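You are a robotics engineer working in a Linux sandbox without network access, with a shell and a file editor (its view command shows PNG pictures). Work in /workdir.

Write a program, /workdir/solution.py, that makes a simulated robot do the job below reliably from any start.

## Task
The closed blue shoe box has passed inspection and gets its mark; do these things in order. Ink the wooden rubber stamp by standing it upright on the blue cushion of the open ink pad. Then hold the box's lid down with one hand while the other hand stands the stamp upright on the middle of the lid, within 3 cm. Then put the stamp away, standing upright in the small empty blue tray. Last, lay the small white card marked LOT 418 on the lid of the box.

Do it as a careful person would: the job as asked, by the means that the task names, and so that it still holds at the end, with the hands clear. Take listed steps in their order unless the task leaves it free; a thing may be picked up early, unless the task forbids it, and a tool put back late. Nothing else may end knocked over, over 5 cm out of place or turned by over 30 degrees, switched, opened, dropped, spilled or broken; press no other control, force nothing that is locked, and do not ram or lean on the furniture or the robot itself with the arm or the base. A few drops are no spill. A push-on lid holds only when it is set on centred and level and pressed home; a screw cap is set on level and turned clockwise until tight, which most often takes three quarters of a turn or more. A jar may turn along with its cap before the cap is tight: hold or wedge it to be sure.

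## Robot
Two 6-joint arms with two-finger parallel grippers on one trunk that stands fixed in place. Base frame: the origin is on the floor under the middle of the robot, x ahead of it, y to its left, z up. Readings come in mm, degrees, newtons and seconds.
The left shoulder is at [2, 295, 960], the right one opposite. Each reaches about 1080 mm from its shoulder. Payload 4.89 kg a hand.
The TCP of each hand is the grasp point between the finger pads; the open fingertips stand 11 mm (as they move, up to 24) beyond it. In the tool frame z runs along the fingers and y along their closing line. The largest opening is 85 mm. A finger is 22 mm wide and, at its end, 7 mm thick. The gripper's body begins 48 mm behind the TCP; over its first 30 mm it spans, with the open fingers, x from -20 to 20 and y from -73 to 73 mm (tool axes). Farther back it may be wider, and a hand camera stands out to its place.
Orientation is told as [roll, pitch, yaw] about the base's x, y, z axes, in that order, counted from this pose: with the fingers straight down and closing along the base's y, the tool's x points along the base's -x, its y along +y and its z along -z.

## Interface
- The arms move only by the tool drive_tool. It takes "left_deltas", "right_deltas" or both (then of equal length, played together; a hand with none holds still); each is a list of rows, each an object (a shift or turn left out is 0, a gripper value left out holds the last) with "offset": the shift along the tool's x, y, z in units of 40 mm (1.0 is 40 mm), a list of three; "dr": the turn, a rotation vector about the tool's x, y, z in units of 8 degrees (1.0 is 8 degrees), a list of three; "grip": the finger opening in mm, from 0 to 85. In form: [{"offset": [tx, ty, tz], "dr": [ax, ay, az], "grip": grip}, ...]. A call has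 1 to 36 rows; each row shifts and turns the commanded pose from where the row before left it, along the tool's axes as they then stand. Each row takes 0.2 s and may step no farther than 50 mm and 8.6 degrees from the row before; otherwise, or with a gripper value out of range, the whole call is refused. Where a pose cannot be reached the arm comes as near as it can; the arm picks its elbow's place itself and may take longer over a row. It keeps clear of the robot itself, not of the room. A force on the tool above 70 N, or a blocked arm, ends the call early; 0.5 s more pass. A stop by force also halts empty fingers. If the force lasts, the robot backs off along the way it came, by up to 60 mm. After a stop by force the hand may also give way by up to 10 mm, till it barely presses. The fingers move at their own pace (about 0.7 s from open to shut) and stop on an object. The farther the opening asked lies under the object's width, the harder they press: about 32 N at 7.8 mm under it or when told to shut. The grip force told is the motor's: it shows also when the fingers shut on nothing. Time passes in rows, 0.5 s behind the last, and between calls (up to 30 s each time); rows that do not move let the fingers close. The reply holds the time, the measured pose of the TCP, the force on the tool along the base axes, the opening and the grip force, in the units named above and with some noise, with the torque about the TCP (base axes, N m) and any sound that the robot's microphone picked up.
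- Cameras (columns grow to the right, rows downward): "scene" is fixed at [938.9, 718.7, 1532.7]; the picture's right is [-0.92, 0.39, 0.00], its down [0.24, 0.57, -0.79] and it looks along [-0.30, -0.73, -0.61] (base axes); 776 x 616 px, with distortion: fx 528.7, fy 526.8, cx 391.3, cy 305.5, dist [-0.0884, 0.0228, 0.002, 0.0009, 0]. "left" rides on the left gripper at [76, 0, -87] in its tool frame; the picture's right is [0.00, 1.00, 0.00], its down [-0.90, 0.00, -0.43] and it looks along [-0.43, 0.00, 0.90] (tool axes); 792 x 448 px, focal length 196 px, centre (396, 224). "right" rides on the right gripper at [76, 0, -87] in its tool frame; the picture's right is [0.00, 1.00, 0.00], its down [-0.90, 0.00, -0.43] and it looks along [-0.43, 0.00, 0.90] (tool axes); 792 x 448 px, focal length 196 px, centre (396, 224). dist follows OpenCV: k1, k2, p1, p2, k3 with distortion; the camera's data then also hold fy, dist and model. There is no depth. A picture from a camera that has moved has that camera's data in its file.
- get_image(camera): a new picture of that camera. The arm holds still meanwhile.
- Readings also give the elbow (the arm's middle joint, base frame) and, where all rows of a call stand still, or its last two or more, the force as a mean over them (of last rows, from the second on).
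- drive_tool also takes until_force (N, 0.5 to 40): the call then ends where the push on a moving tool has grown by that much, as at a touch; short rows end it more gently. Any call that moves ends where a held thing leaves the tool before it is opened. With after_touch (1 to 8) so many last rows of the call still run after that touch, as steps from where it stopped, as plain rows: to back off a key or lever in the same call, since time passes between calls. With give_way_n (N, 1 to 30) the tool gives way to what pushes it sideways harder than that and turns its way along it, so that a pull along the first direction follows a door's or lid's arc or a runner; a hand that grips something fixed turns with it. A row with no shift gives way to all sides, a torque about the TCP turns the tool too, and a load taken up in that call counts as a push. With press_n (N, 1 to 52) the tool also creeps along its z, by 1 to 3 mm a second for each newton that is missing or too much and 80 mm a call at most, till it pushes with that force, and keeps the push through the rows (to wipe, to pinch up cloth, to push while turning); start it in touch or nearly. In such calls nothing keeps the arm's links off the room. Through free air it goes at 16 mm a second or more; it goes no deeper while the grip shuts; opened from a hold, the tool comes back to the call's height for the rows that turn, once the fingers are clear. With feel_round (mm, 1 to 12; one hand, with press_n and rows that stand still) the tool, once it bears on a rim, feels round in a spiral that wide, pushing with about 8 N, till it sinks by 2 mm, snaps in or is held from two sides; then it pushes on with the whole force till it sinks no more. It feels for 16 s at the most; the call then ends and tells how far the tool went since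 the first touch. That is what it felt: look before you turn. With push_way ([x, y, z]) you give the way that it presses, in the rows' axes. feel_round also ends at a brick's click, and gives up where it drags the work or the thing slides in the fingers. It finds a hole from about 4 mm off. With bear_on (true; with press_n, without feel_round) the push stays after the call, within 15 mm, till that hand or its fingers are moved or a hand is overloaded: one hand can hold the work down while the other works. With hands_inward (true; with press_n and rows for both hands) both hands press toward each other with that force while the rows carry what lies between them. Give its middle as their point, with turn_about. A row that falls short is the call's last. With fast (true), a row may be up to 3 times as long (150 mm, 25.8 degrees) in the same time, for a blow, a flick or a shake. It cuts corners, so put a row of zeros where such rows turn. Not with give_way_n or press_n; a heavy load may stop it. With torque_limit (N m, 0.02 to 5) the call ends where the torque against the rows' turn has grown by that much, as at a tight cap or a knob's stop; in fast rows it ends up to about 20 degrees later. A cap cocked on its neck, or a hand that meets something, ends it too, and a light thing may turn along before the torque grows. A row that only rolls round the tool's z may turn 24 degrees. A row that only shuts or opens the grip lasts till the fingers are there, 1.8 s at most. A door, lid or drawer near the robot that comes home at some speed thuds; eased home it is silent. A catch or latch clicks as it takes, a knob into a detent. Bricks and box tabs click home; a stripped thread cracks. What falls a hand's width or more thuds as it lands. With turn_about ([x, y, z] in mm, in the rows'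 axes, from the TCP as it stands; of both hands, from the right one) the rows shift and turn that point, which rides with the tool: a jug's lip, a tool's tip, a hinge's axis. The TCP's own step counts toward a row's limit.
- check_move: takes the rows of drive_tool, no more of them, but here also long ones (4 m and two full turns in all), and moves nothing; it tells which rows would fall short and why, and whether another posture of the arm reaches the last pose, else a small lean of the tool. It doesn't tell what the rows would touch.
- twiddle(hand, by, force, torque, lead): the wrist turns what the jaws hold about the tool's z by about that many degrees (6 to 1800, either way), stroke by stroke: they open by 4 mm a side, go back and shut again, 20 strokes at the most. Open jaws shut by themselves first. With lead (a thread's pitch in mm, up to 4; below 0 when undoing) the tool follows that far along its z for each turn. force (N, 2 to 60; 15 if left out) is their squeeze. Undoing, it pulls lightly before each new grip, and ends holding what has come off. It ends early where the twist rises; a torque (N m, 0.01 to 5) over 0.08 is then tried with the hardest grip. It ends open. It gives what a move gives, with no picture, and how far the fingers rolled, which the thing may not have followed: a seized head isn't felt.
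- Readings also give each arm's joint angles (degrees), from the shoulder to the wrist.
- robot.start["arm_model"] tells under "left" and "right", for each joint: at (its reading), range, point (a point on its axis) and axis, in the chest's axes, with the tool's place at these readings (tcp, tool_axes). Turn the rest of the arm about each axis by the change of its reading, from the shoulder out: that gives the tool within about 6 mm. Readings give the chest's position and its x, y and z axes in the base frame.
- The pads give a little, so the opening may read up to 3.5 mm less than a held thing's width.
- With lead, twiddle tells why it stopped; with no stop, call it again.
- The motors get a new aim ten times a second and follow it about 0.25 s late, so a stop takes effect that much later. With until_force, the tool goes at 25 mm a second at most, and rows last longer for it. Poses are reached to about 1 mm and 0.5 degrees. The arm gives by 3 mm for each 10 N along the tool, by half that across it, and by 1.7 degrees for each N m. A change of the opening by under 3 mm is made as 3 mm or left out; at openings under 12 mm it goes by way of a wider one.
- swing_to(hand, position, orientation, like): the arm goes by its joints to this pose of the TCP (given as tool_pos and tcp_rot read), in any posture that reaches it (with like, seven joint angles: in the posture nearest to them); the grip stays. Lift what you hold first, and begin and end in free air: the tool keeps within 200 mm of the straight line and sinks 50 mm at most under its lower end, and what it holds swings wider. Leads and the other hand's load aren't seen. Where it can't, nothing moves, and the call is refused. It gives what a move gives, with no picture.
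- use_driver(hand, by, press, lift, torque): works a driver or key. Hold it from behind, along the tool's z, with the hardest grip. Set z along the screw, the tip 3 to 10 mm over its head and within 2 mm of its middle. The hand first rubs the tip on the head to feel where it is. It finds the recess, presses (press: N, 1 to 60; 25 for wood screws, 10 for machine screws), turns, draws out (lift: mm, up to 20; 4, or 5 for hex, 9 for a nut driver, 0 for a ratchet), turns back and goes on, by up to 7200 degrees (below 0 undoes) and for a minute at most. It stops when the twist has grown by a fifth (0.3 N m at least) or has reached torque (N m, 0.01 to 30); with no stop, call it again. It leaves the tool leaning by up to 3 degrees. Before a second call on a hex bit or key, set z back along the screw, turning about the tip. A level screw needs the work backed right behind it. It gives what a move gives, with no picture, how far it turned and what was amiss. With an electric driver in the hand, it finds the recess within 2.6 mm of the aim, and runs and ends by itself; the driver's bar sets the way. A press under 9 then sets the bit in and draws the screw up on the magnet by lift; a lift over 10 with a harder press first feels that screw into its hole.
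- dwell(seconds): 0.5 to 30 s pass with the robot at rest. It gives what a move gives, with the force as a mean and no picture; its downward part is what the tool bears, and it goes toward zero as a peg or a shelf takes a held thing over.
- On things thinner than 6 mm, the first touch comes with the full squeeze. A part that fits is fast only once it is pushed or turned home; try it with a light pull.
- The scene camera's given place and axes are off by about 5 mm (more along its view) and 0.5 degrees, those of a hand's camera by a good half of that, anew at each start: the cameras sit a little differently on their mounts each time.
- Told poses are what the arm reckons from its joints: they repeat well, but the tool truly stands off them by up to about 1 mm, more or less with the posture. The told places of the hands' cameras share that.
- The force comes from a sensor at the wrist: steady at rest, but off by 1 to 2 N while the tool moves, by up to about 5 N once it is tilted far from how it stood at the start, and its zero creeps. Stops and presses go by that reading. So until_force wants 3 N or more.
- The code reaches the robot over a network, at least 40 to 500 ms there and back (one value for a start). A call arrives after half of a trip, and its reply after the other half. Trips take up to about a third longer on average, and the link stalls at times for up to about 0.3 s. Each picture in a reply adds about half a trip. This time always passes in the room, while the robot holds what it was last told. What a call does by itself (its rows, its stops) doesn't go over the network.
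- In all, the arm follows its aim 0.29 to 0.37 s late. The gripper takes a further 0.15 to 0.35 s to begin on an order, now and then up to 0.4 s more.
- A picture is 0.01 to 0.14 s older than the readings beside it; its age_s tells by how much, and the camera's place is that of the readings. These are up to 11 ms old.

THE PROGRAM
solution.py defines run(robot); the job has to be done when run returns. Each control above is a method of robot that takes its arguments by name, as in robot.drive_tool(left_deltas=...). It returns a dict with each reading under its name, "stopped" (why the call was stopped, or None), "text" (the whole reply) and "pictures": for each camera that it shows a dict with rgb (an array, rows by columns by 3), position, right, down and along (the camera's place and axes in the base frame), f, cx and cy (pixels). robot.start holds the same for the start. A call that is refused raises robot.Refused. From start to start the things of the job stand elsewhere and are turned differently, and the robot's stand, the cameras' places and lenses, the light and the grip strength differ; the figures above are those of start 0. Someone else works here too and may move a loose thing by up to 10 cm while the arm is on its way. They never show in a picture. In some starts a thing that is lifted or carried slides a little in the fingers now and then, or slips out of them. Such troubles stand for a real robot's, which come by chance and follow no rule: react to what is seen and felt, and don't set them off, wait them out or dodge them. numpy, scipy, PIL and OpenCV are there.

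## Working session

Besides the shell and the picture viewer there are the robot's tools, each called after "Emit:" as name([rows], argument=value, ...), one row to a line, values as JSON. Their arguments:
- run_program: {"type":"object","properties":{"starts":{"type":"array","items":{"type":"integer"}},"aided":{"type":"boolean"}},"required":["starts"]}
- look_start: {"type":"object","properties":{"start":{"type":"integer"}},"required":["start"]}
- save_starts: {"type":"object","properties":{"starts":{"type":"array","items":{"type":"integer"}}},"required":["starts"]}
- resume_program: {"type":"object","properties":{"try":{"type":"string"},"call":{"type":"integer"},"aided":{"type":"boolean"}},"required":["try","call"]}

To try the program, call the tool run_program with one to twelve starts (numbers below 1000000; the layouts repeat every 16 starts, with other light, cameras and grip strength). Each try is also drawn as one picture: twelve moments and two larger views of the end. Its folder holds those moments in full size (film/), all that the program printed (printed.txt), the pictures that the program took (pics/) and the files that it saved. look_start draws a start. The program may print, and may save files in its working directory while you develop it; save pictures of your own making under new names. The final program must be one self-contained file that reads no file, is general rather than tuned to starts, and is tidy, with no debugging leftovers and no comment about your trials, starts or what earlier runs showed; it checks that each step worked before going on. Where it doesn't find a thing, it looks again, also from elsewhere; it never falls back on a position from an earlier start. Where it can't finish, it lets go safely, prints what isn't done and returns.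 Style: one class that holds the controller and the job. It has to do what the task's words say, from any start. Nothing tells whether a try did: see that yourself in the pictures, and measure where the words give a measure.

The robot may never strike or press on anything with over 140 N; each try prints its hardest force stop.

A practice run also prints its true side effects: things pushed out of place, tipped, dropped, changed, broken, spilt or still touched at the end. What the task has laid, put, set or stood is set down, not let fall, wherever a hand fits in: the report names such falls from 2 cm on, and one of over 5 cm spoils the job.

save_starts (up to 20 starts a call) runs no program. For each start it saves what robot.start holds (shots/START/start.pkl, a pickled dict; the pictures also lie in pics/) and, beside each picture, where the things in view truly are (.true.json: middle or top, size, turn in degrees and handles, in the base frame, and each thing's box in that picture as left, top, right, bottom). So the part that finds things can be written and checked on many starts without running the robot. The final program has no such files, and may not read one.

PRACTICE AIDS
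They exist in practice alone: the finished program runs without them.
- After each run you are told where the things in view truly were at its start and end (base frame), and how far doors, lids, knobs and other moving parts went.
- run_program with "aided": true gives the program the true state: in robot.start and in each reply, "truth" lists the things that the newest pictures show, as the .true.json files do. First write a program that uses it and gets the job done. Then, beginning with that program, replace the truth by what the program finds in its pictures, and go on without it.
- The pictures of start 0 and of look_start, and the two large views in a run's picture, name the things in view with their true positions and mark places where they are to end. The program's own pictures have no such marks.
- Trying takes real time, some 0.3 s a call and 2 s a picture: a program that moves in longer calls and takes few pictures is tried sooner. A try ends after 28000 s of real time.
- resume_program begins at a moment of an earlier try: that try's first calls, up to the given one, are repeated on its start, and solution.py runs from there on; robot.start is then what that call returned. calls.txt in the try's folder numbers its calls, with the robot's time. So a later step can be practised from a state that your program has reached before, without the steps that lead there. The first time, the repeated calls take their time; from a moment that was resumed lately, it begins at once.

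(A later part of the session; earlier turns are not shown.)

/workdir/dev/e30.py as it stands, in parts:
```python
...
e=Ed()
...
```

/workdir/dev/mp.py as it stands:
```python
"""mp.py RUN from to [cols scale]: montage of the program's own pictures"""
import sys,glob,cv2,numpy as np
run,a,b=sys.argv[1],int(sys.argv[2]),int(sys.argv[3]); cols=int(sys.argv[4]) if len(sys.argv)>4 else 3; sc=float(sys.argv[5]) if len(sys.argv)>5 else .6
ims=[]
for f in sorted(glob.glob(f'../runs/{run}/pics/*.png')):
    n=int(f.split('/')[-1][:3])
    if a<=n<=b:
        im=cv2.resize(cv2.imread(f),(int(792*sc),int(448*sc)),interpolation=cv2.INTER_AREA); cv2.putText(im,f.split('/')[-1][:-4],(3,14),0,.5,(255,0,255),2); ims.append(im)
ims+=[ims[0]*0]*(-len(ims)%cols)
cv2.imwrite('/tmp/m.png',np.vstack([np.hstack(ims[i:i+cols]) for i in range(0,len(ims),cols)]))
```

View /tmp/a.png

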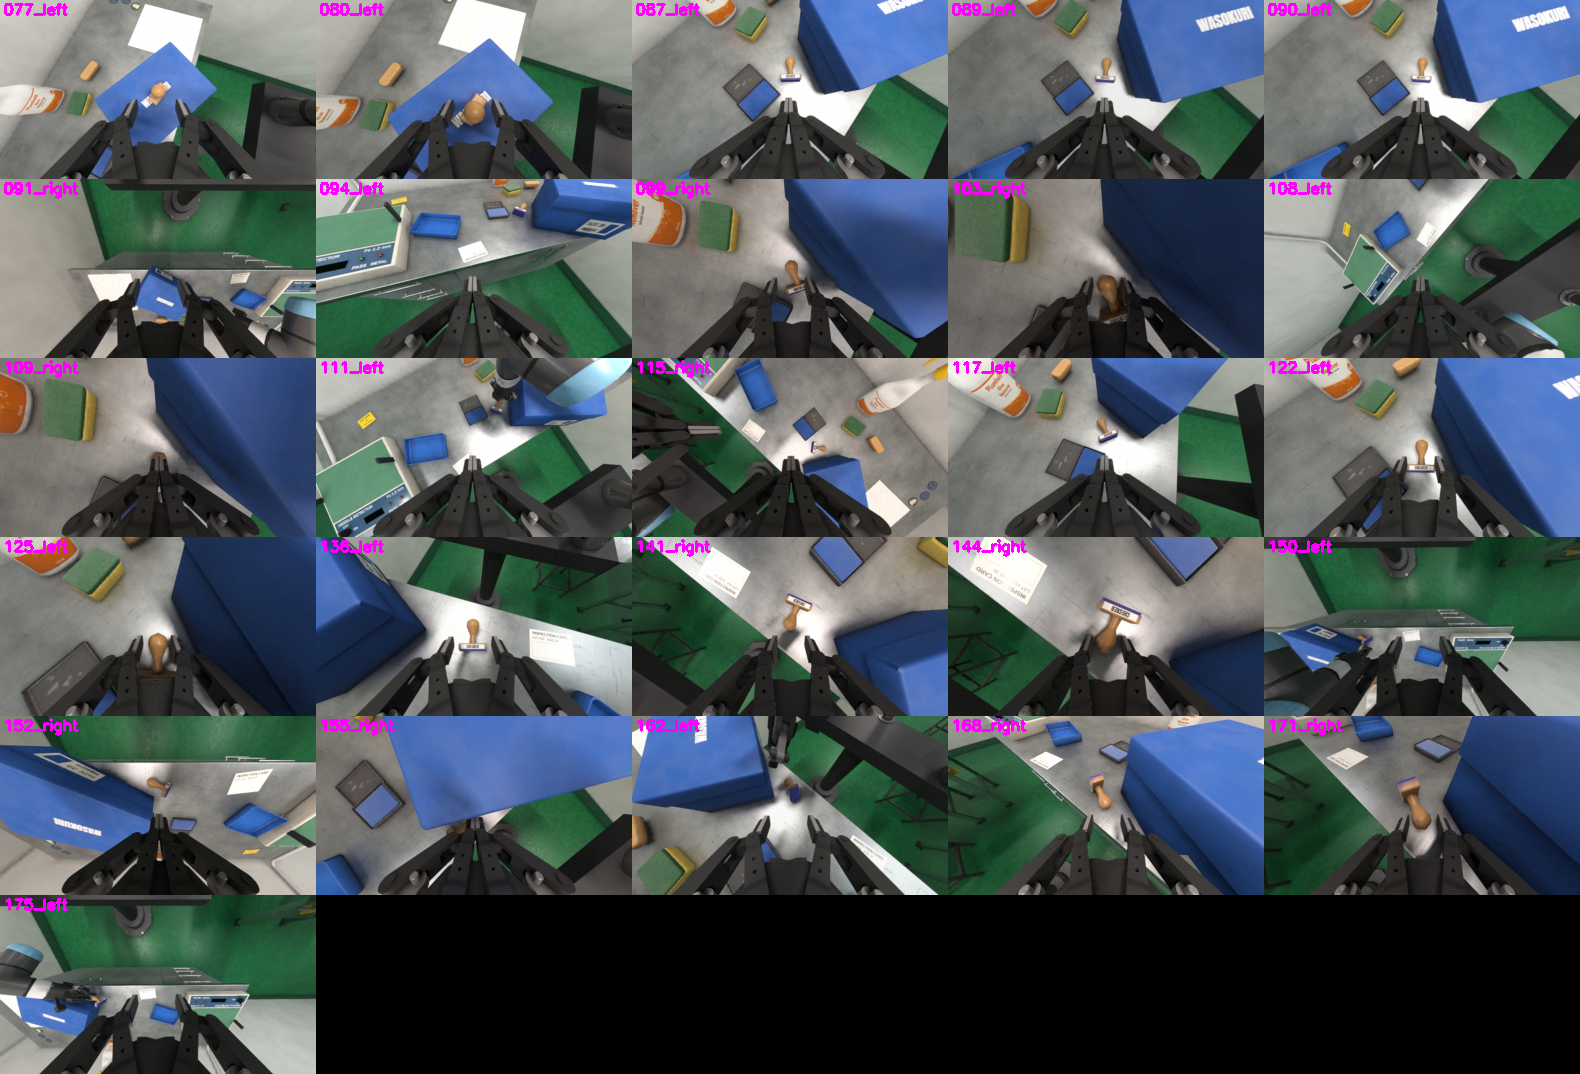

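View /tmp/v.png

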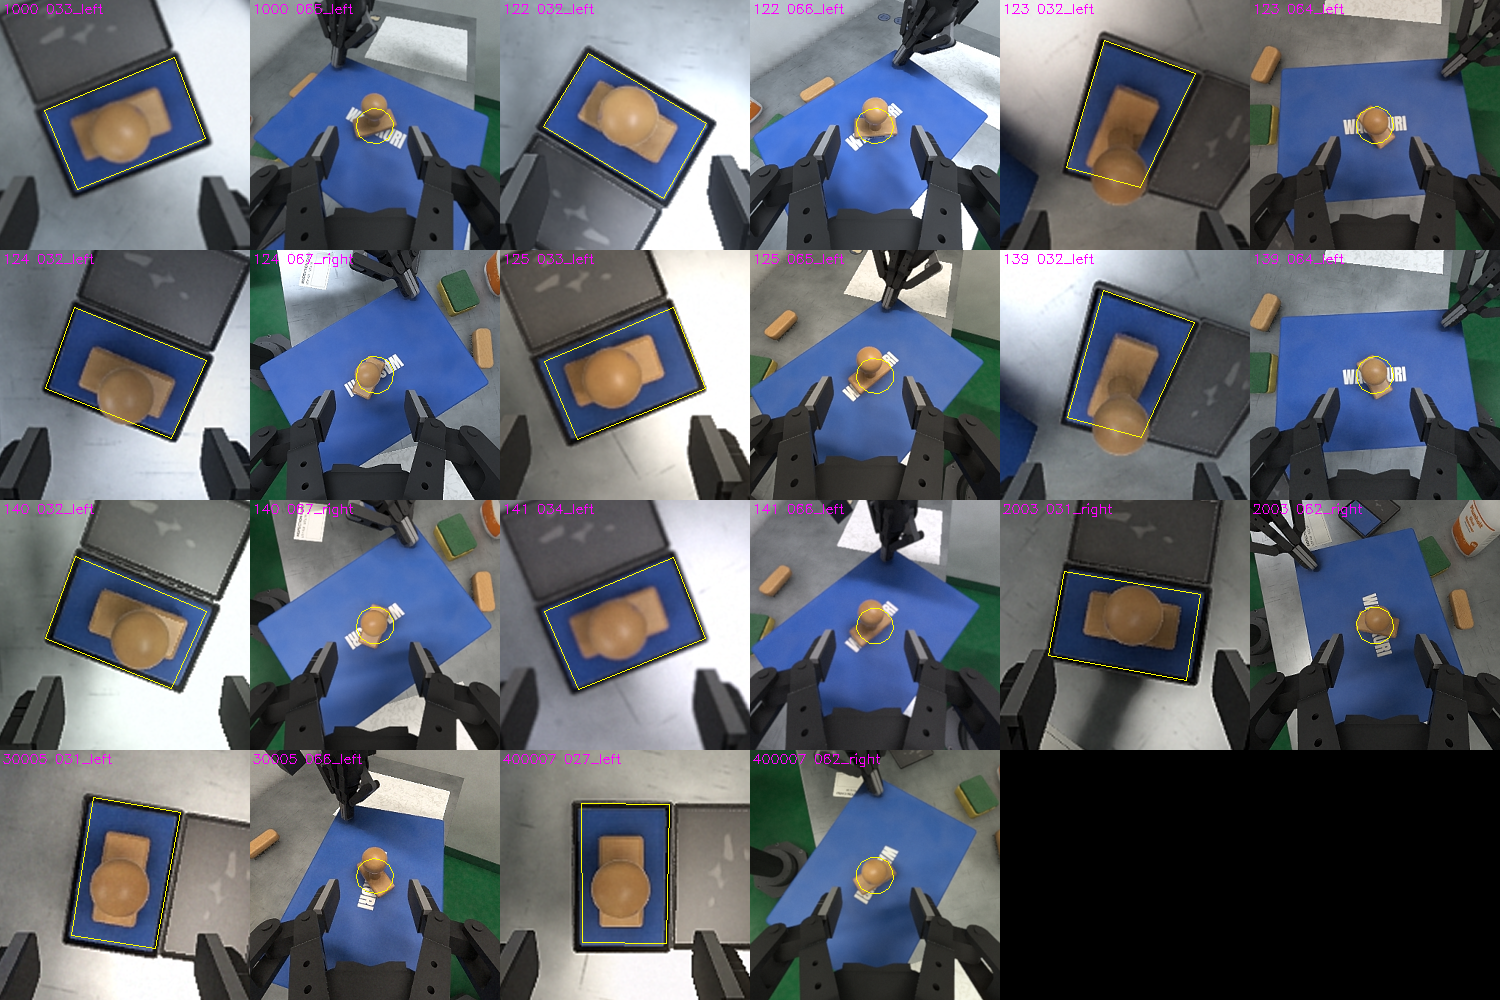

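```bash
cd /workdir/dev; ./py sim.py | cut -c1-70; cp main.py main_034.py; cp main.py ../solution.py
```

```text
OK   0 88c 862r gap50 8s l:s@14 l:s@130 r:s@3 r:c@130 0 
OK   1 77c 747r gap41 8s l:s@14 l:s@130 l:s@3 r:c@130 0 
OK   2 73c 684r gap42 9s l:s@14 l:s@130 l:s@3 r:c@130 0 
OK   3 79c 761r gap61 5s r:s@14 r:s@130 r:s@3 r:c@130 0 
OK   4 88c 830r gap28 10s l:s@14 r:s@130 l:s@3 r:c@130 1 putting the s
OK   5 84c 796r gap33 11s l:s@14 l:s@130 l:s@3 r:c@130 1 putting the s
OK   6 81c 792r gap51 7s l:s@14 r:s@130 l:s@3 r:c@130 0 
OK   7 98c 856r gap61 14s l:s@14 r:s@130 l:s@3 r:c@130 3 putting the s
OK   8 85c 809r gap35 9s l:s@14 l:s@130 r:s@3 r:c@130 1 inking the sta
OK   9 79c 771r gap43 7s l:s@14 r:s@130 l:s@3 r:c@130 0 
OK   10 83c 853r gap52 7s l:s@14 l:s@130 l:s@3 r:c@130 0 
OK   11 77c 704r gap32 9s l:s@14 l:s@130 l:s@3 r:c@130 0 
OK   12 80c 823r gap45 7s l:s@14 r:s@130 r:s@3 r:c@130 0 
OK   13 77c 743r gap48 7s l:s@14 l:s@130 l:s@3 r:c@130 0 
OK   14 73c 673r gap63 8s l:s@14 l:s@130 l:s@3 r:c@130 0 
OK   15 79c 776r gap34 8s l:s@14 l:s@130 l:s@3 r:c@130 0 
```

Emit:
run_program(starts=[154,155,156,157,158,159,160,161,162,163,164,165])

```text
start 154: the program ran to its end; ended at 331 s after 148 calls; force stops 0; side effects: none; picture: runs/034_start154/film.png
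truly, at the start (base frame, mm): rubber stamp middle [753.0, 262.0, 899.0], turned 0.0 degrees; ink pad top [970.0, 127.0, 874.0], turned 65.0 degrees; box lid middle [875.0, -250.0, 972.0], turned -101.0 degrees; sachet tray top [1024.0, 409.0, 863.0], turned -68.0 degrees; inspection card middle [787.0, 33.0, 860.0], turned 100.0 degrees
truly, at the end (base frame, mm): rubber stamp middle [1029.0, 414.0, 903.0], turned 117.0 degrees; ink pad top [970.0, 127.0, 874.0], turned 65.0 degrees; box lid middle [875.0, -250.0, 972.0], turned -101.0 degrees; sachet tray top [1024.0, 409.0, 863.0], turned -68.0 degrees; inspection card middle [875.0, -246.0, 990.0], turned 93.0 degrees; shoe box middle [875.0, -250.0, 923.0], turned -101.0 degrees
truly, parts that move: spray bottle trigger turns from 0 (shut) to 20 (open) degrees: -0 at the start, -0 to -0 on the way, -0 at the end; second packing bench drawer slides from 0 (shut) to 495 (open) mm: 0 at the start, 0 to 0 on the way, 0 at the end; left bench cupboard door turns from 0 (shut) to 108 (open) degrees: 0 at the start, 0 to 0 on the way, 0 at the end
done: inking the stamp
done: stamping the lid
done: putting the stamp away
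laying the card on the lid: the card is not between the fingers
done: laying the card on the lid

start 155: the program ran to its end; ended at 269 s after 120 calls; force stops 0; side effects: none; picture: runs/034_start155/film.png
truly, at the start (base frame, mm): rubber stamp middle [683.0, 109.0, 899.0], turned 0.0 degrees; ink pad top [864.0, 29.0, 874.0], turned -51.0 degrees; box lid middle [746.0, -195.0, 972.0], turned -168.0 degrees; sachet tray top [888.0, 266.0, 863.0], turned -59.0 degrees; inspection card middle [652.0, 193.0, 860.0], turned -102.0 degrees; shoe box middle [746.0, -195.0, 923.0], turned -168.0 degrees
truly, at the end (base frame, mm): rubber stamp middle [889.0, 266.0, 903.0], turned 149.0 degrees; ink pad top [864.0, 29.0, 874.0], turned -51.0 degrees; box lid middle [746.0, -195.0, 972.0], turned -168.0 degrees; sachet tray top [888.0, 266.0, 863.0], turned -59.0 degrees; inspection card middle [748.0, -195.0, 990.0], turned -113.0 degrees; shoe box middle [746.0, -195.0, 923.0], turned -168.0 degrees
truly, parts that move: spray bottle trigger turns from 0 (shut) to 20 (open) degrees: -0 at the start, -0 to -0 on the way, -0 at the end; top packing bench drawer slides from 0 (shut) to 495 (open) mm: 0 at the start, 0 to 0 on the way, 0 at the end; detector switch turns from 0 (shut) to 90 (open) degrees: 0 at the start, 0 to 0 on the way, 0 at the end
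done: inking the stamp
done: stamping the lid
done: putting the stamp away
done: laying the card on the lid

start 156: the program ran to its end; ended at 277 s after 118 calls; force stops 0; side effects: none; picture: runs/034_start156/film.png
truly, at the start (base frame, mm): rubber stamp middle [721.0, 125.0, 899.0], turned 0.0 degrees; ink pad top [856.0, 0.0, 874.0], turned -112.0 degrees; box lid middle [772.0, -341.0, 972.0], turned -160.0 degrees; sachet tray top [655.0, 309.0, 863.0], turned -28.0 degrees; inspection card middle [677.0, -23.0, 860.0], turned 70.0 degrees
truly, at the end (base frame, mm): rubber stamp middle [653.0, 312.0, 903.0], turned -132.0 degrees; ink pad top [856.0, 0.0, 874.0], turned -112.0 degrees; box lid middle [772.0, -341.0, 972.0], turned -160.0 degrees; sachet tray top [655.0, 309.0, 863.0], turned -29.0 degrees; inspection card middle [774.0, -344.0, 990.0], turned 71.0 degrees; shoe box middle [772.0, -341.0, 923.0], turned -160.0 degrees; sachet tray middle [655.0, 309.0, 875.0], turned 61.0 degrees
truly, parts that move: spray bottle trigger turns from 0 (shut) to 20 (open) degrees: -0 at the start, -0 to -0 on the way, -0 at the end; top packing bench drawer slides from 0 (shut) to 495 (open) mm: 0 at the start, 0 to 0 on the way, 0 at the end; left bench cupboard door turns from 0 (shut) to 108 (open) degrees: 0 at the start, 0 to 0 on the way, 0 at the end
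done: inking the stamp
done: stamping the lid
done: putting the stamp away
done: laying the card on the lid

start 157: the program ran to its end; ended at 243 s after 115 calls; force stops 0; side effects: none; picture: runs/034_start157/film.png
truly, at the start (base frame, mm): rubber stamp middle [866.0, 168.0, 899.0], turned 0.0 degrees; ink pad top [925.0, 77.0, 874.0], turned -97.0 degrees; box lid middle [790.0, -232.0, 972.0], turned -118.0 degrees; sachet tray top [894.0, 316.0, 863.0], turned 114.0 degrees; inspection card middle [677.0, 103.0, 860.0], turned 88.0 degrees
truly, at the end (base frame, mm): rubber stamp middle [895.0, 321.0, 903.0], turned 89.0 degrees; ink pad top [925.0, 77.0, 874.0], turned -97.0 degrees; box lid middle [790.0, -232.0, 972.0], turned -118.0 degrees; sachet tray top [894.0, 316.0, 863.0], turned 114.0 degrees; inspection card middle [789.0, -230.0, 990.0], turned 80.0 degrees; shoe box middle [790.0, -232.0, 923.0], turned -118.0 degrees
truly, parts that move: spray bottle trigger turns from 0 (shut) to 20 (open) degrees: -0 at the start, -0 to -0 on the way, -0 at the end; detector switch turns from 0 (shut) to 90 (open) degrees: 0 at the start, 0 to 0 on the way, 0 at the end; left bench cupboard door turns from 0 (shut) to 108 (open) degrees: 0 at the start, 0 to 0 on the way, 0 at the end
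done: inking the stamp
done: stamping the lid
done: putting the stamp away
done: laying the card on the lid

start 158: the program ran to its end; ended at 282 s after 112 calls; force stops 0; side effects: none; picture: runs/034_start158/film.png
truly, at the start (base frame, mm): rubber stamp middle [782.0, 62.0, 899.0], turned 0.0 degrees; ink pad top [929.0, 52.0, 874.0], turned -113.0 degrees; box lid middle [758.0, -236.0, 972.0], turned 47.0 degrees; sachet tray top [976.0, 341.0, 863.0], turned -69.0 degrees; inspection card middle [675.0, 144.0, 860.0], turned 116.0 degrees; shoe box middle [758.0, -236.0, 923.0], turned 47.0 degrees
truly, at the end (base frame, mm): rubber stamp middle [976.0, 341.0, 903.0], turned 87.0 degrees; ink pad top [929.0, 52.0, 874.0], turned -113.0 degrees; box lid middle [758.0, -236.0, 972.0], turned 47.0 degrees; sachet tray top [976.0, 341.0, 863.0], turned -69.0 degrees; inspection card middle [759.0, -229.0, 990.0], turned 101.0 degrees; shoe box middle [758.0, -236.0, 923.0], turned 47.0 degrees
truly, parts that move: spray bottle trigger turns from 0 (shut) to 20 (open) degrees: -0 at the start, -0 to -0 on the way, -0 at the end; second packing bench drawer slides from 0 (shut) to 495 (open) mm: 0 at the start, 0 to 0 on the way, 0 at the end; left bench cupboard door turns from 0 (shut) to 108 (open) degrees: 0 at the start, 0 to 0 on the way, 0 at the end
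done: inking the stamp
done: stamping the lid
done: putting the stamp away
done: laying the card on the lid

start 159: the program ran to its end; ended at 239 s after 115 calls; force stops 0; side effects: none; picture: runs/034_start159/film.png
truly, at the start (base frame, mm): rubber stamp middle [753.0, 117.0, 899.0], turned 0.0 degrees; ink pad top [922.0, 85.0, 874.0], turned 24.0 degrees; box lid middle [779.0, -200.0, 972.0], turned -88.0 degrees; sachet tray top [791.0, 346.0, 863.0], turned -79.0 degrees; inspection card middle [720.0, 50.0, 860.0], turned 0.0 degrees
truly, at the end (base frame, mm): rubber stamp middle [791.0, 341.0, 903.0], turned 47.0 degrees; ink pad top [922.0, 85.0, 874.0], turned 24.0 degrees; box lid middle [779.0, -200.0, 972.0], turned -88.0 degrees; sachet tray top [791.0, 346.0, 863.0], turned -79.0 degrees; inspection card middle [777.0, -193.0, 990.0], turned -4.0 degrees; shoe box middle [779.0, -200.0, 923.0], turned -88.0 degrees
truly, parts that move: spray bottle trigger turns from 0 (shut) to 20 (open) degrees: -0 at the start, -0 to -0 on the way, -0 at the end; left bench cupboard door turns from 0 (shut) to 108 (open) degrees: 0 at the start, 0 to 0 on the way, 0 at the end
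done: inking the stamp
done: stamping the lid
done: putting the stamp away
done: laying the card on the lid

start 160: the program ran to its end; ended at 252 s after 117 calls; force stops 0; side effects: none; picture: runs/034_start160/film.png
truly, at the start (base frame, mm): rubber stamp middle [894.0, 282.0, 899.0], turned 0.0 degrees; ink pad top [962.0, 57.0, 874.0], turned 36.0 degrees; box lid middle [755.0, -243.0, 972.0], turned 98.0 degrees; sachet tray top [709.0, 269.0, 863.0], turned -161.0 degrees; inspection card middle [702.0, -4.0, 860.0], turned -93.0 degrees; sachet tray middle [709.0, 269.0, 875.0], turned -71.0 degrees
truly, at the end (base frame, mm): rubber stamp middle [708.0, 267.0, 903.0], turned 50.0 degrees; ink pad top [962.0, 57.0, 874.0], turned 36.0 degrees; box lid middle [755.0, -243.0, 972.0], turned 98.0 degrees; sachet tray top [709.0, 269.0, 863.0], turned -161.0 degrees; inspection card middle [755.0, -245.0, 990.0], turned -91.0 degrees; shoe box middle [755.0, -243.0, 923.0], turned 98.0 degrees; sachet tray middle [709.0, 269.0, 875.0], turned -71.0 degrees
truly, parts that move: spray bottle trigger turns from 0 (shut) to 20 (open) degrees: -0 at the start, -0 to -0 on the way, -0 at the end; left bench cupboard door turns from 0 (shut) to 108 (open) degrees: 0 at the start, 0 to 0 on the way, 0 at the end
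done: inking the stamp
done: stamping the lid
done: putting the stamp away
done: laying the card on the lid

start 161: the program ran to its end; ended at 255 s after 115 calls; force stops 0; side effects: none; picture: runs/034_start161/film.png
truly, at the start (base frame, mm): rubber stamp middle [814.0, 200.0, 899.0], turned 0.0 degrees; ink pad top [945.0, 52.0, 874.0], turned -41.0 degrees; box lid middle [777.0, -208.0, 972.0], turned 172.0 degrees; sachet tray top [953.0, 357.0, 863.0], turned 135.0 degrees; inspection card middle [676.0, 143.0, 860.0], turned -20.0 degrees
truly, at the end (base frame, mm): rubber stamp middle [954.0, 360.0, 903.0], turned -28.0 degrees; ink pad top [945.0, 52.0, 874.0], turned -41.0 degrees; box lid middle [777.0, -208.0, 972.0], turned 172.0 degrees; sachet tray top [953.0, 357.0, 863.0], turned 135.0 degrees; inspection card middle [763.0, -209.0, 990.0], turned -22.0 degrees; shoe box middle [777.0, -208.0, 923.0], turned 172.0 degrees
truly, parts that move: spray bottle trigger turns from 0 (shut) to 20 (open) degrees: -0 at the start, -0 to -0 on the way, -0 at the end; left bench cupboard door turns from 0 (shut) to 108 (open) degrees: 0 at the start, 0 to 0 on the way, 0 at the end
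done: inking the stamp
done: stamping the lid
done: putting the stamp away
done: laying the card on the lid

start 162: the program ran to its end; ended at 266 s after 111 calls; force stops 0; side effects: none; picture: runs/034_start162/film.png
truly, at the start (base frame, mm): rubber stamp middle [746.0, 203.0, 899.0], turned 0.0 degrees; ink pad top [893.0, 99.0, 874.0], turned -134.0 degrees; box lid middle [755.0, -217.0, 972.0], turned 0.0 degrees; sachet tray top [842.0, 332.0, 863.0], turned -68.0 degrees; inspection card middle [613.0, 167.0, 860.0], turned -98.0 degrees; shoe box middle [755.0, -217.0, 923.0], turned 0.0 degrees
truly, at the end (base frame, mm): rubber stamp middle [840.0, 333.0, 903.0], turned 91.0 degrees; ink pad top [893.0, 99.0, 874.0], turned -134.0 degrees; box lid middle [755.0, -217.0, 972.0], turned -1.0 degrees; sachet tray top [842.0, 332.0, 863.0], turned -68.0 degrees; inspection card middle [751.0, -215.0, 990.0], turned -109.0 degrees; shoe box middle [755.0, -217.0, 923.0], turned -1.0 degrees
truly, parts that move: spray bottle trigger turns from 0 (shut) to 20 (open) degrees: -0 at the start, -0 to -0 on the way, -0 at the end; left bench cupboard door turns from 0 (shut) to 108 (open) degrees: 0 at the start, 0 to 0 on the way, 0 at the end
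done: inking the stamp
done: stamping the lid
done: putting the stamp away
done: laying the card on the lid

start 163: the program ran to its end; ended at 277 s after 115 calls; force stops 0; side effects: none; picture: runs/034_start163/film.png
truly, at the start (base frame, mm): rubber stamp middle [732.0, 31.0, 899.0], turned 0.0 degrees; ink pad top [936.0, 3.0, 874.0], turned -62.0 degrees; box lid middle [884.0, -306.0, 972.0], turned -93.0 degrees; sachet tray top [801.0, 263.0, 863.0], turned 57.0 degrees; inspection card middle [804.0, 17.0, 860.0], turned 91.0 degrees; sachet tray middle [801.0, 263.0, 875.0], turned 147.0 degrees
truly, at the end (base frame, mm): rubber stamp middle [800.0, 261.0, 903.0], turned -6.0 degrees; ink pad top [936.0, 3.0, 874.0], turned -62.0 degrees; box lid middle [884.0, -306.0, 972.0], turned -93.0 degrees; sachet tray top [801.0, 263.0, 863.0], turned 57.0 degrees; inspection card middle [877.0, -310.0, 990.0], turned 88.0 degrees; shoe box middle [884.0, -306.0, 923.0], turned -93.0 degrees
truly, parts that move: spray bottle trigger turns from 0 (shut) to 20 (open) degrees: -0 at the start, -0 to -0 on the way, -0 at the end; top packing bench drawer slides from 0 (shut) to 495 (open) mm: 0 at the start, 0 to 0 on the way, 0 at the end; left bench cupboard door turns from 0 (shut) to 108 (open) degrees: 0 at the start, 0 to 0 on the way, 0 at the end
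done: inking the stamp
done: stamping the lid
done: putting the stamp away
done: laying the card on the lid

start 164: the program ran to its end; ended at 271 s after 127 calls; force stops 0; side effects: none; picture: runs/034_start164/film.png
truly, at the start (base frame, mm): rubber stamp middle [711.0, 104.0, 899.0], turned 0.0 degrees; ink pad top [818.0, 1.0, 874.0], turned -114.0 degrees; box lid middle [749.0, -276.0, 972.0], turned -168.0 degrees; sachet tray top [979.0, 254.0, 863.0], turned 19.0 degrees; inspection card middle [684.0, -39.0, 860.0], turned 115.0 degrees; shoe box middle [749.0, -276.0, 923.0], turned -168.0 degrees
truly, at the end (base frame, mm): rubber stamp middle [982.0, 256.0, 903.0], turned 85.0 degrees; ink pad top [818.0, 1.0, 874.0], turned -114.0 degrees; box lid middle [749.0, -276.0, 972.0], turned -168.0 degrees; sachet tray top [979.0, 254.0, 863.0], turned 19.0 degrees; inspection card middle [747.0, -273.0, 990.0], turned 102.0 degrees; shoe box middle [749.0, -276.0, 923.0], turned -168.0 degrees
truly, parts that move: spray bottle trigger turns from 0 (shut) to 20 (open) degrees: -0 at the start, -0 to -0 on the way, -0 at the end; left bench cupboard door turns from 0 (shut) to 108 (open) degrees: 0 at the start, 0 to 0 on the way, 0 at the end
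done: inking the stamp
done: stamping the lid
done: putting the stamp away
done: laying the card on the lid

start 165: the program ran to its end; ended at 253 s after 118 calls; force stops 0; side effects: none; picture: runs/034_start165/film.png
truly, at the start (base frame, mm): rubber stamp middle [808.0, 171.0, 899.0], turned 0.0 degrees; ink pad top [927.0, 135.0, 874.0], turned -177.0 degrees; box lid middle [750.0, -327.0, 972.0], turned 102.0 degrees; sachet tray top [1036.0, 319.0, 863.0], turned 45.0 degrees; inspection card middle [748.0, -23.0, 860.0], turned 56.0 degrees; shoe box middle [750.0, -327.0, 923.0], turned 102.0 degrees
truly, at the end (base frame, mm): rubber stamp middle [1036.0, 319.0, 903.0], turned 9.0 degrees; ink pad top [927.0, 135.0, 874.0], turned -177.0 degrees; box lid middle [750.0, -327.0, 972.0], turned 102.0 degrees; sachet tray top [1036.0, 319.0, 863.0], turned 45.0 degrees; inspection card middle [743.0, -327.0, 990.0], turned 64.0 degrees; shoe box middle [750.0, -327.0, 923.0], turned 102.0 degrees
truly, parts that move: spray bottle trigger turns from 0 (shut) to 20 (open) degrees: -0 at the start, -0 to -0 on the way, -0 at the end; left bench cupboard door turns from 0 (shut) to 108 (open) degrees: 0 at the start, 0 to 0 on the way, 0 at the end
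done: inking the stamp
done: stamping the lid
done: putting the stamp away
done: laying the card on the lid
```

```bash
cd /workdir/dev; cmp main_034.py ../solution.py && echo "solution.py = main_034.py"; ./py verify.py $(ls ../runs | grep ^034_); cp /tmp/m.png /tmp/v.png; ./py mp.py 034_start154 105 150 4 0.5; cp /tmp/m.png /tmp/a.png
./py - <<'EOF'
import cv2,glob,numpy as np
ims=[]
for d in sorted(glob.glob('/workdir/runs/034_*')):
    im=cv2.imread(sorted(glob.glob(d+'/film/*.png'))[-1]); im=cv2.resize(im,(400,int(400*im.shape[0]/im.shape[1])),interpolation=cv2.INTER_AREA)
    cv2.putText(im,d[-3:],(4,18),0,.6,(255,0,255),2); ims.append(im)
cv2.imwrite('/tmp/e.png',np.vstack([np.hstack(ims[i:i+4]) for i in range(0,12,4)]))
EOF
```

```text
solution.py = main_034.py
034_start154 stamp off the lid middle by 5 mm (match 0.95)
034_start155 stamp off the lid middle by 2 mm (match 0.96)
034_start156 stamp off the lid middle by 1 mm (match 0.96)
034_start157 stamp off the lid middle by 7 mm (match 0.96)
034_start158 stamp off the lid middle by 4 mm (match 0.94)
034_start159 stamp off the lid middle by 11 mm (match 0.91)
034_start160 stamp off the lid middle by 5 mm (match 0.95)
034_start161 stamp off the lid middle by 5 mm (match 0.95)
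034_start162 stamp off the lid middle by 5 mm (match 0.94)
034_start163 stamp off the lid middle by 12 mm (match 0.92)
034_start164 stamp off the lid middle by 4 mm (match 0.94)
034_start165 stamp off the lid middle by 9 mm (match 0.93)
```

View /tmp/v.png

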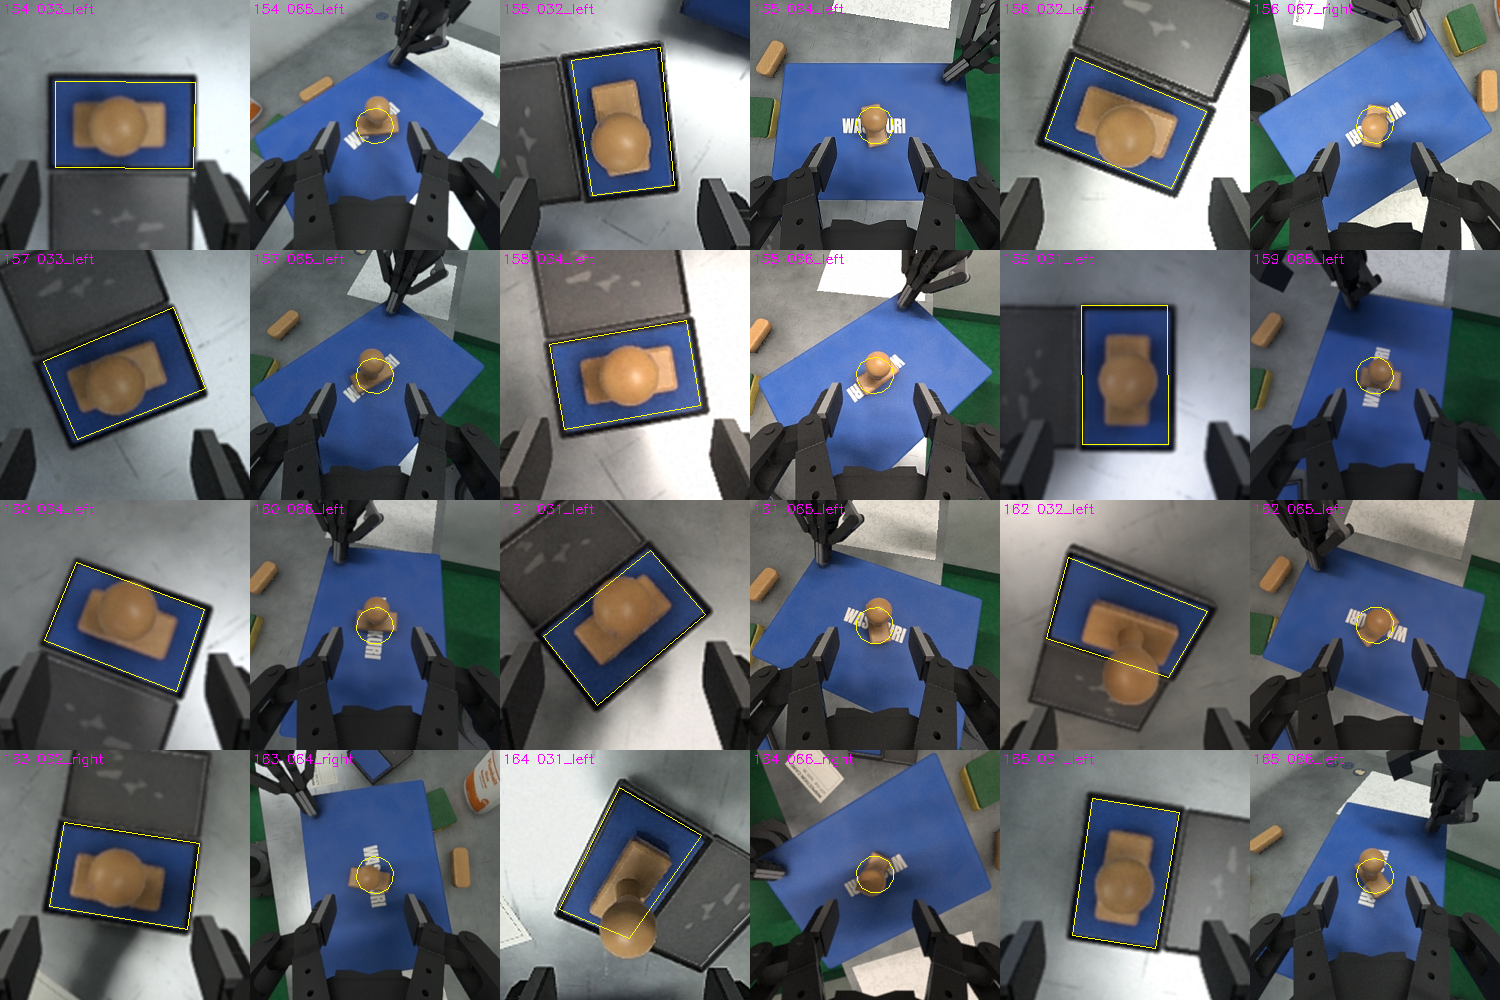

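View /tmp/a.png

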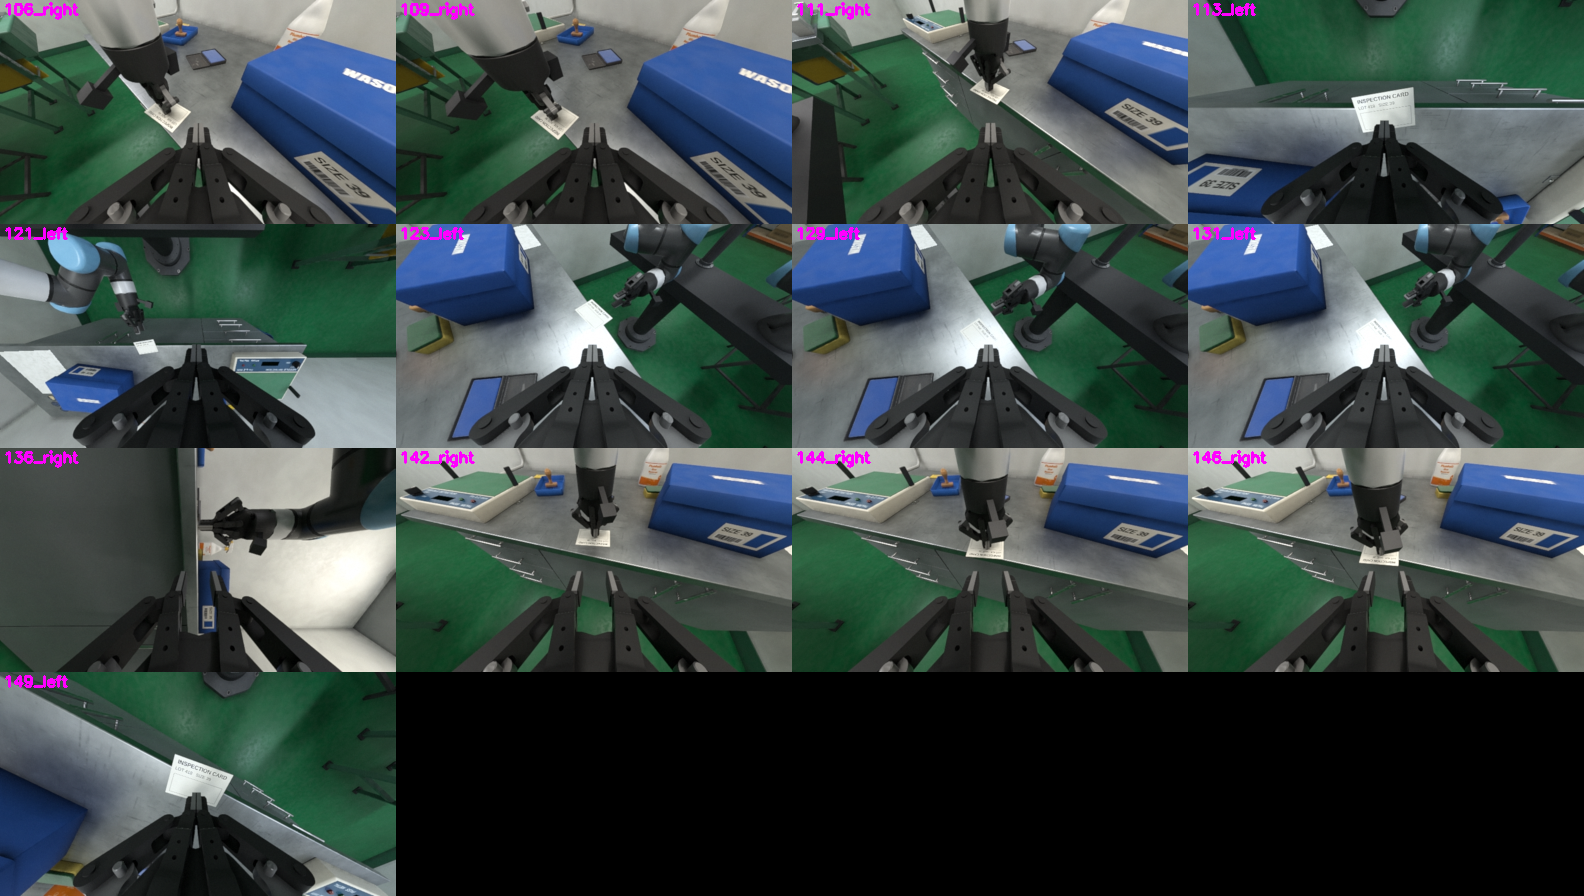

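View /tmp/e.png

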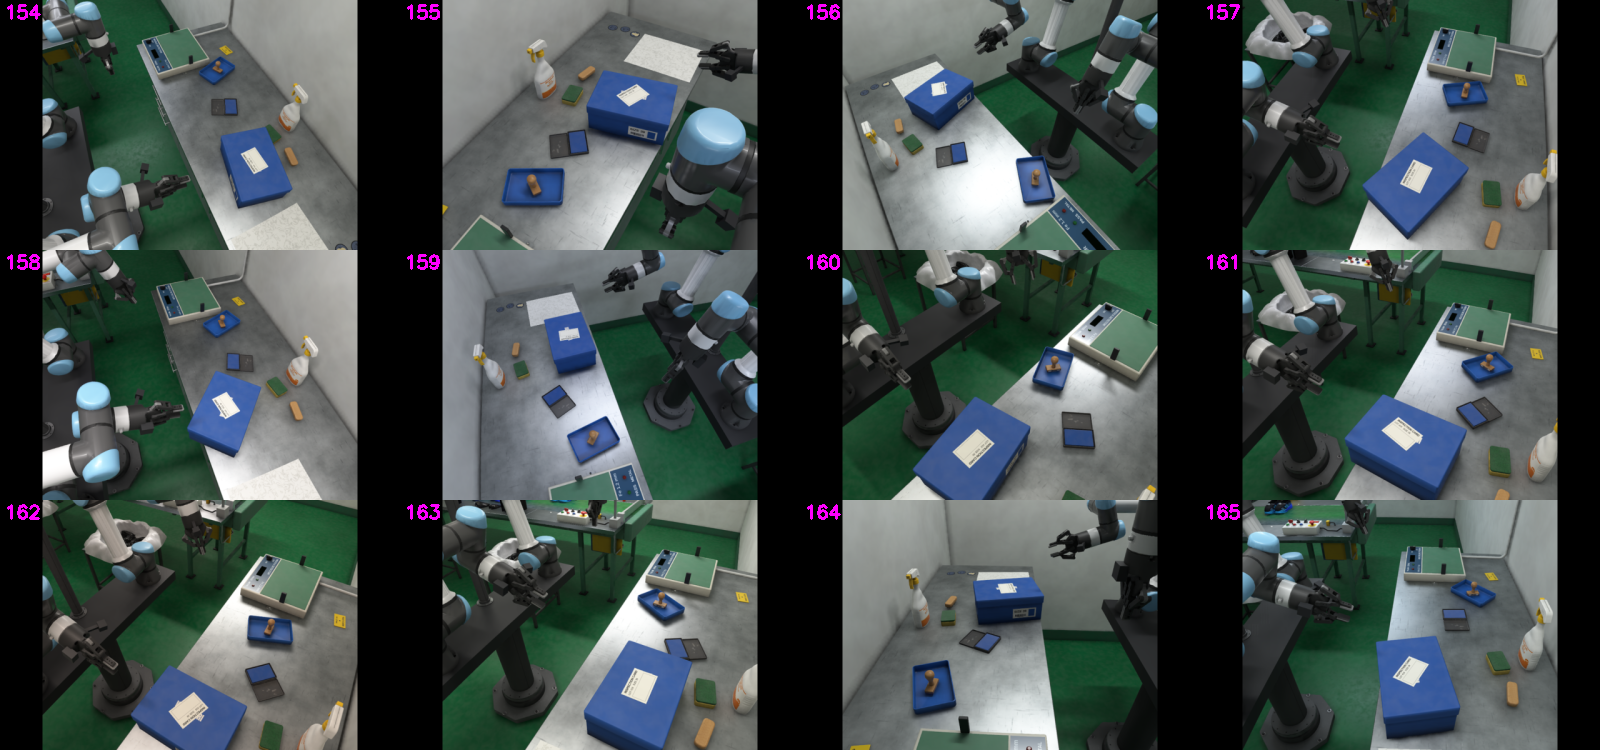

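```bash
cd /workdir; cmp solution.py runs/034_start165/solution.py && echo "same file as in the last 12 tries"; grep -nE "truth|open\(|pickle|imwrite|imread|np\.load|json|TODO|debug|sleep" solution.py; echo "--- imports, classes, prints"; grep -nE "^(import|from|class) |print\(" solution.py; echo "--- words about trials"; grep -niE "#.*(trial|start [0-9]|earlier run|layout)" solution.py; awk 'length>120' solution.py | wc -l; dev/py -m py_compile solution.py && echo compiles; dev/py -m pyflakes solution.py 2>&1 | head -3
```

```text
same file as in the last 12 tries
--- imports, classes, prints
6:from itertools import chain, product
7:from types import SimpleNamespace
9:import cv2
10:import numpy as np
11:from scipy.ndimage import map_coordinates
12:from scipy.optimize import minimize
13:from scipy.spatial.distance import cdist
14:from scipy.spatial.transform import Rotation
152:class StampJob:
178:            print("done:", steps.pop(0)[0])
183:            print("not done:", ", ".join(name for name, _ in steps))
192:                print(f"{name}: {trouble}")
--- words about trials
0
compiles
python3.13: No module named pyflakes
```

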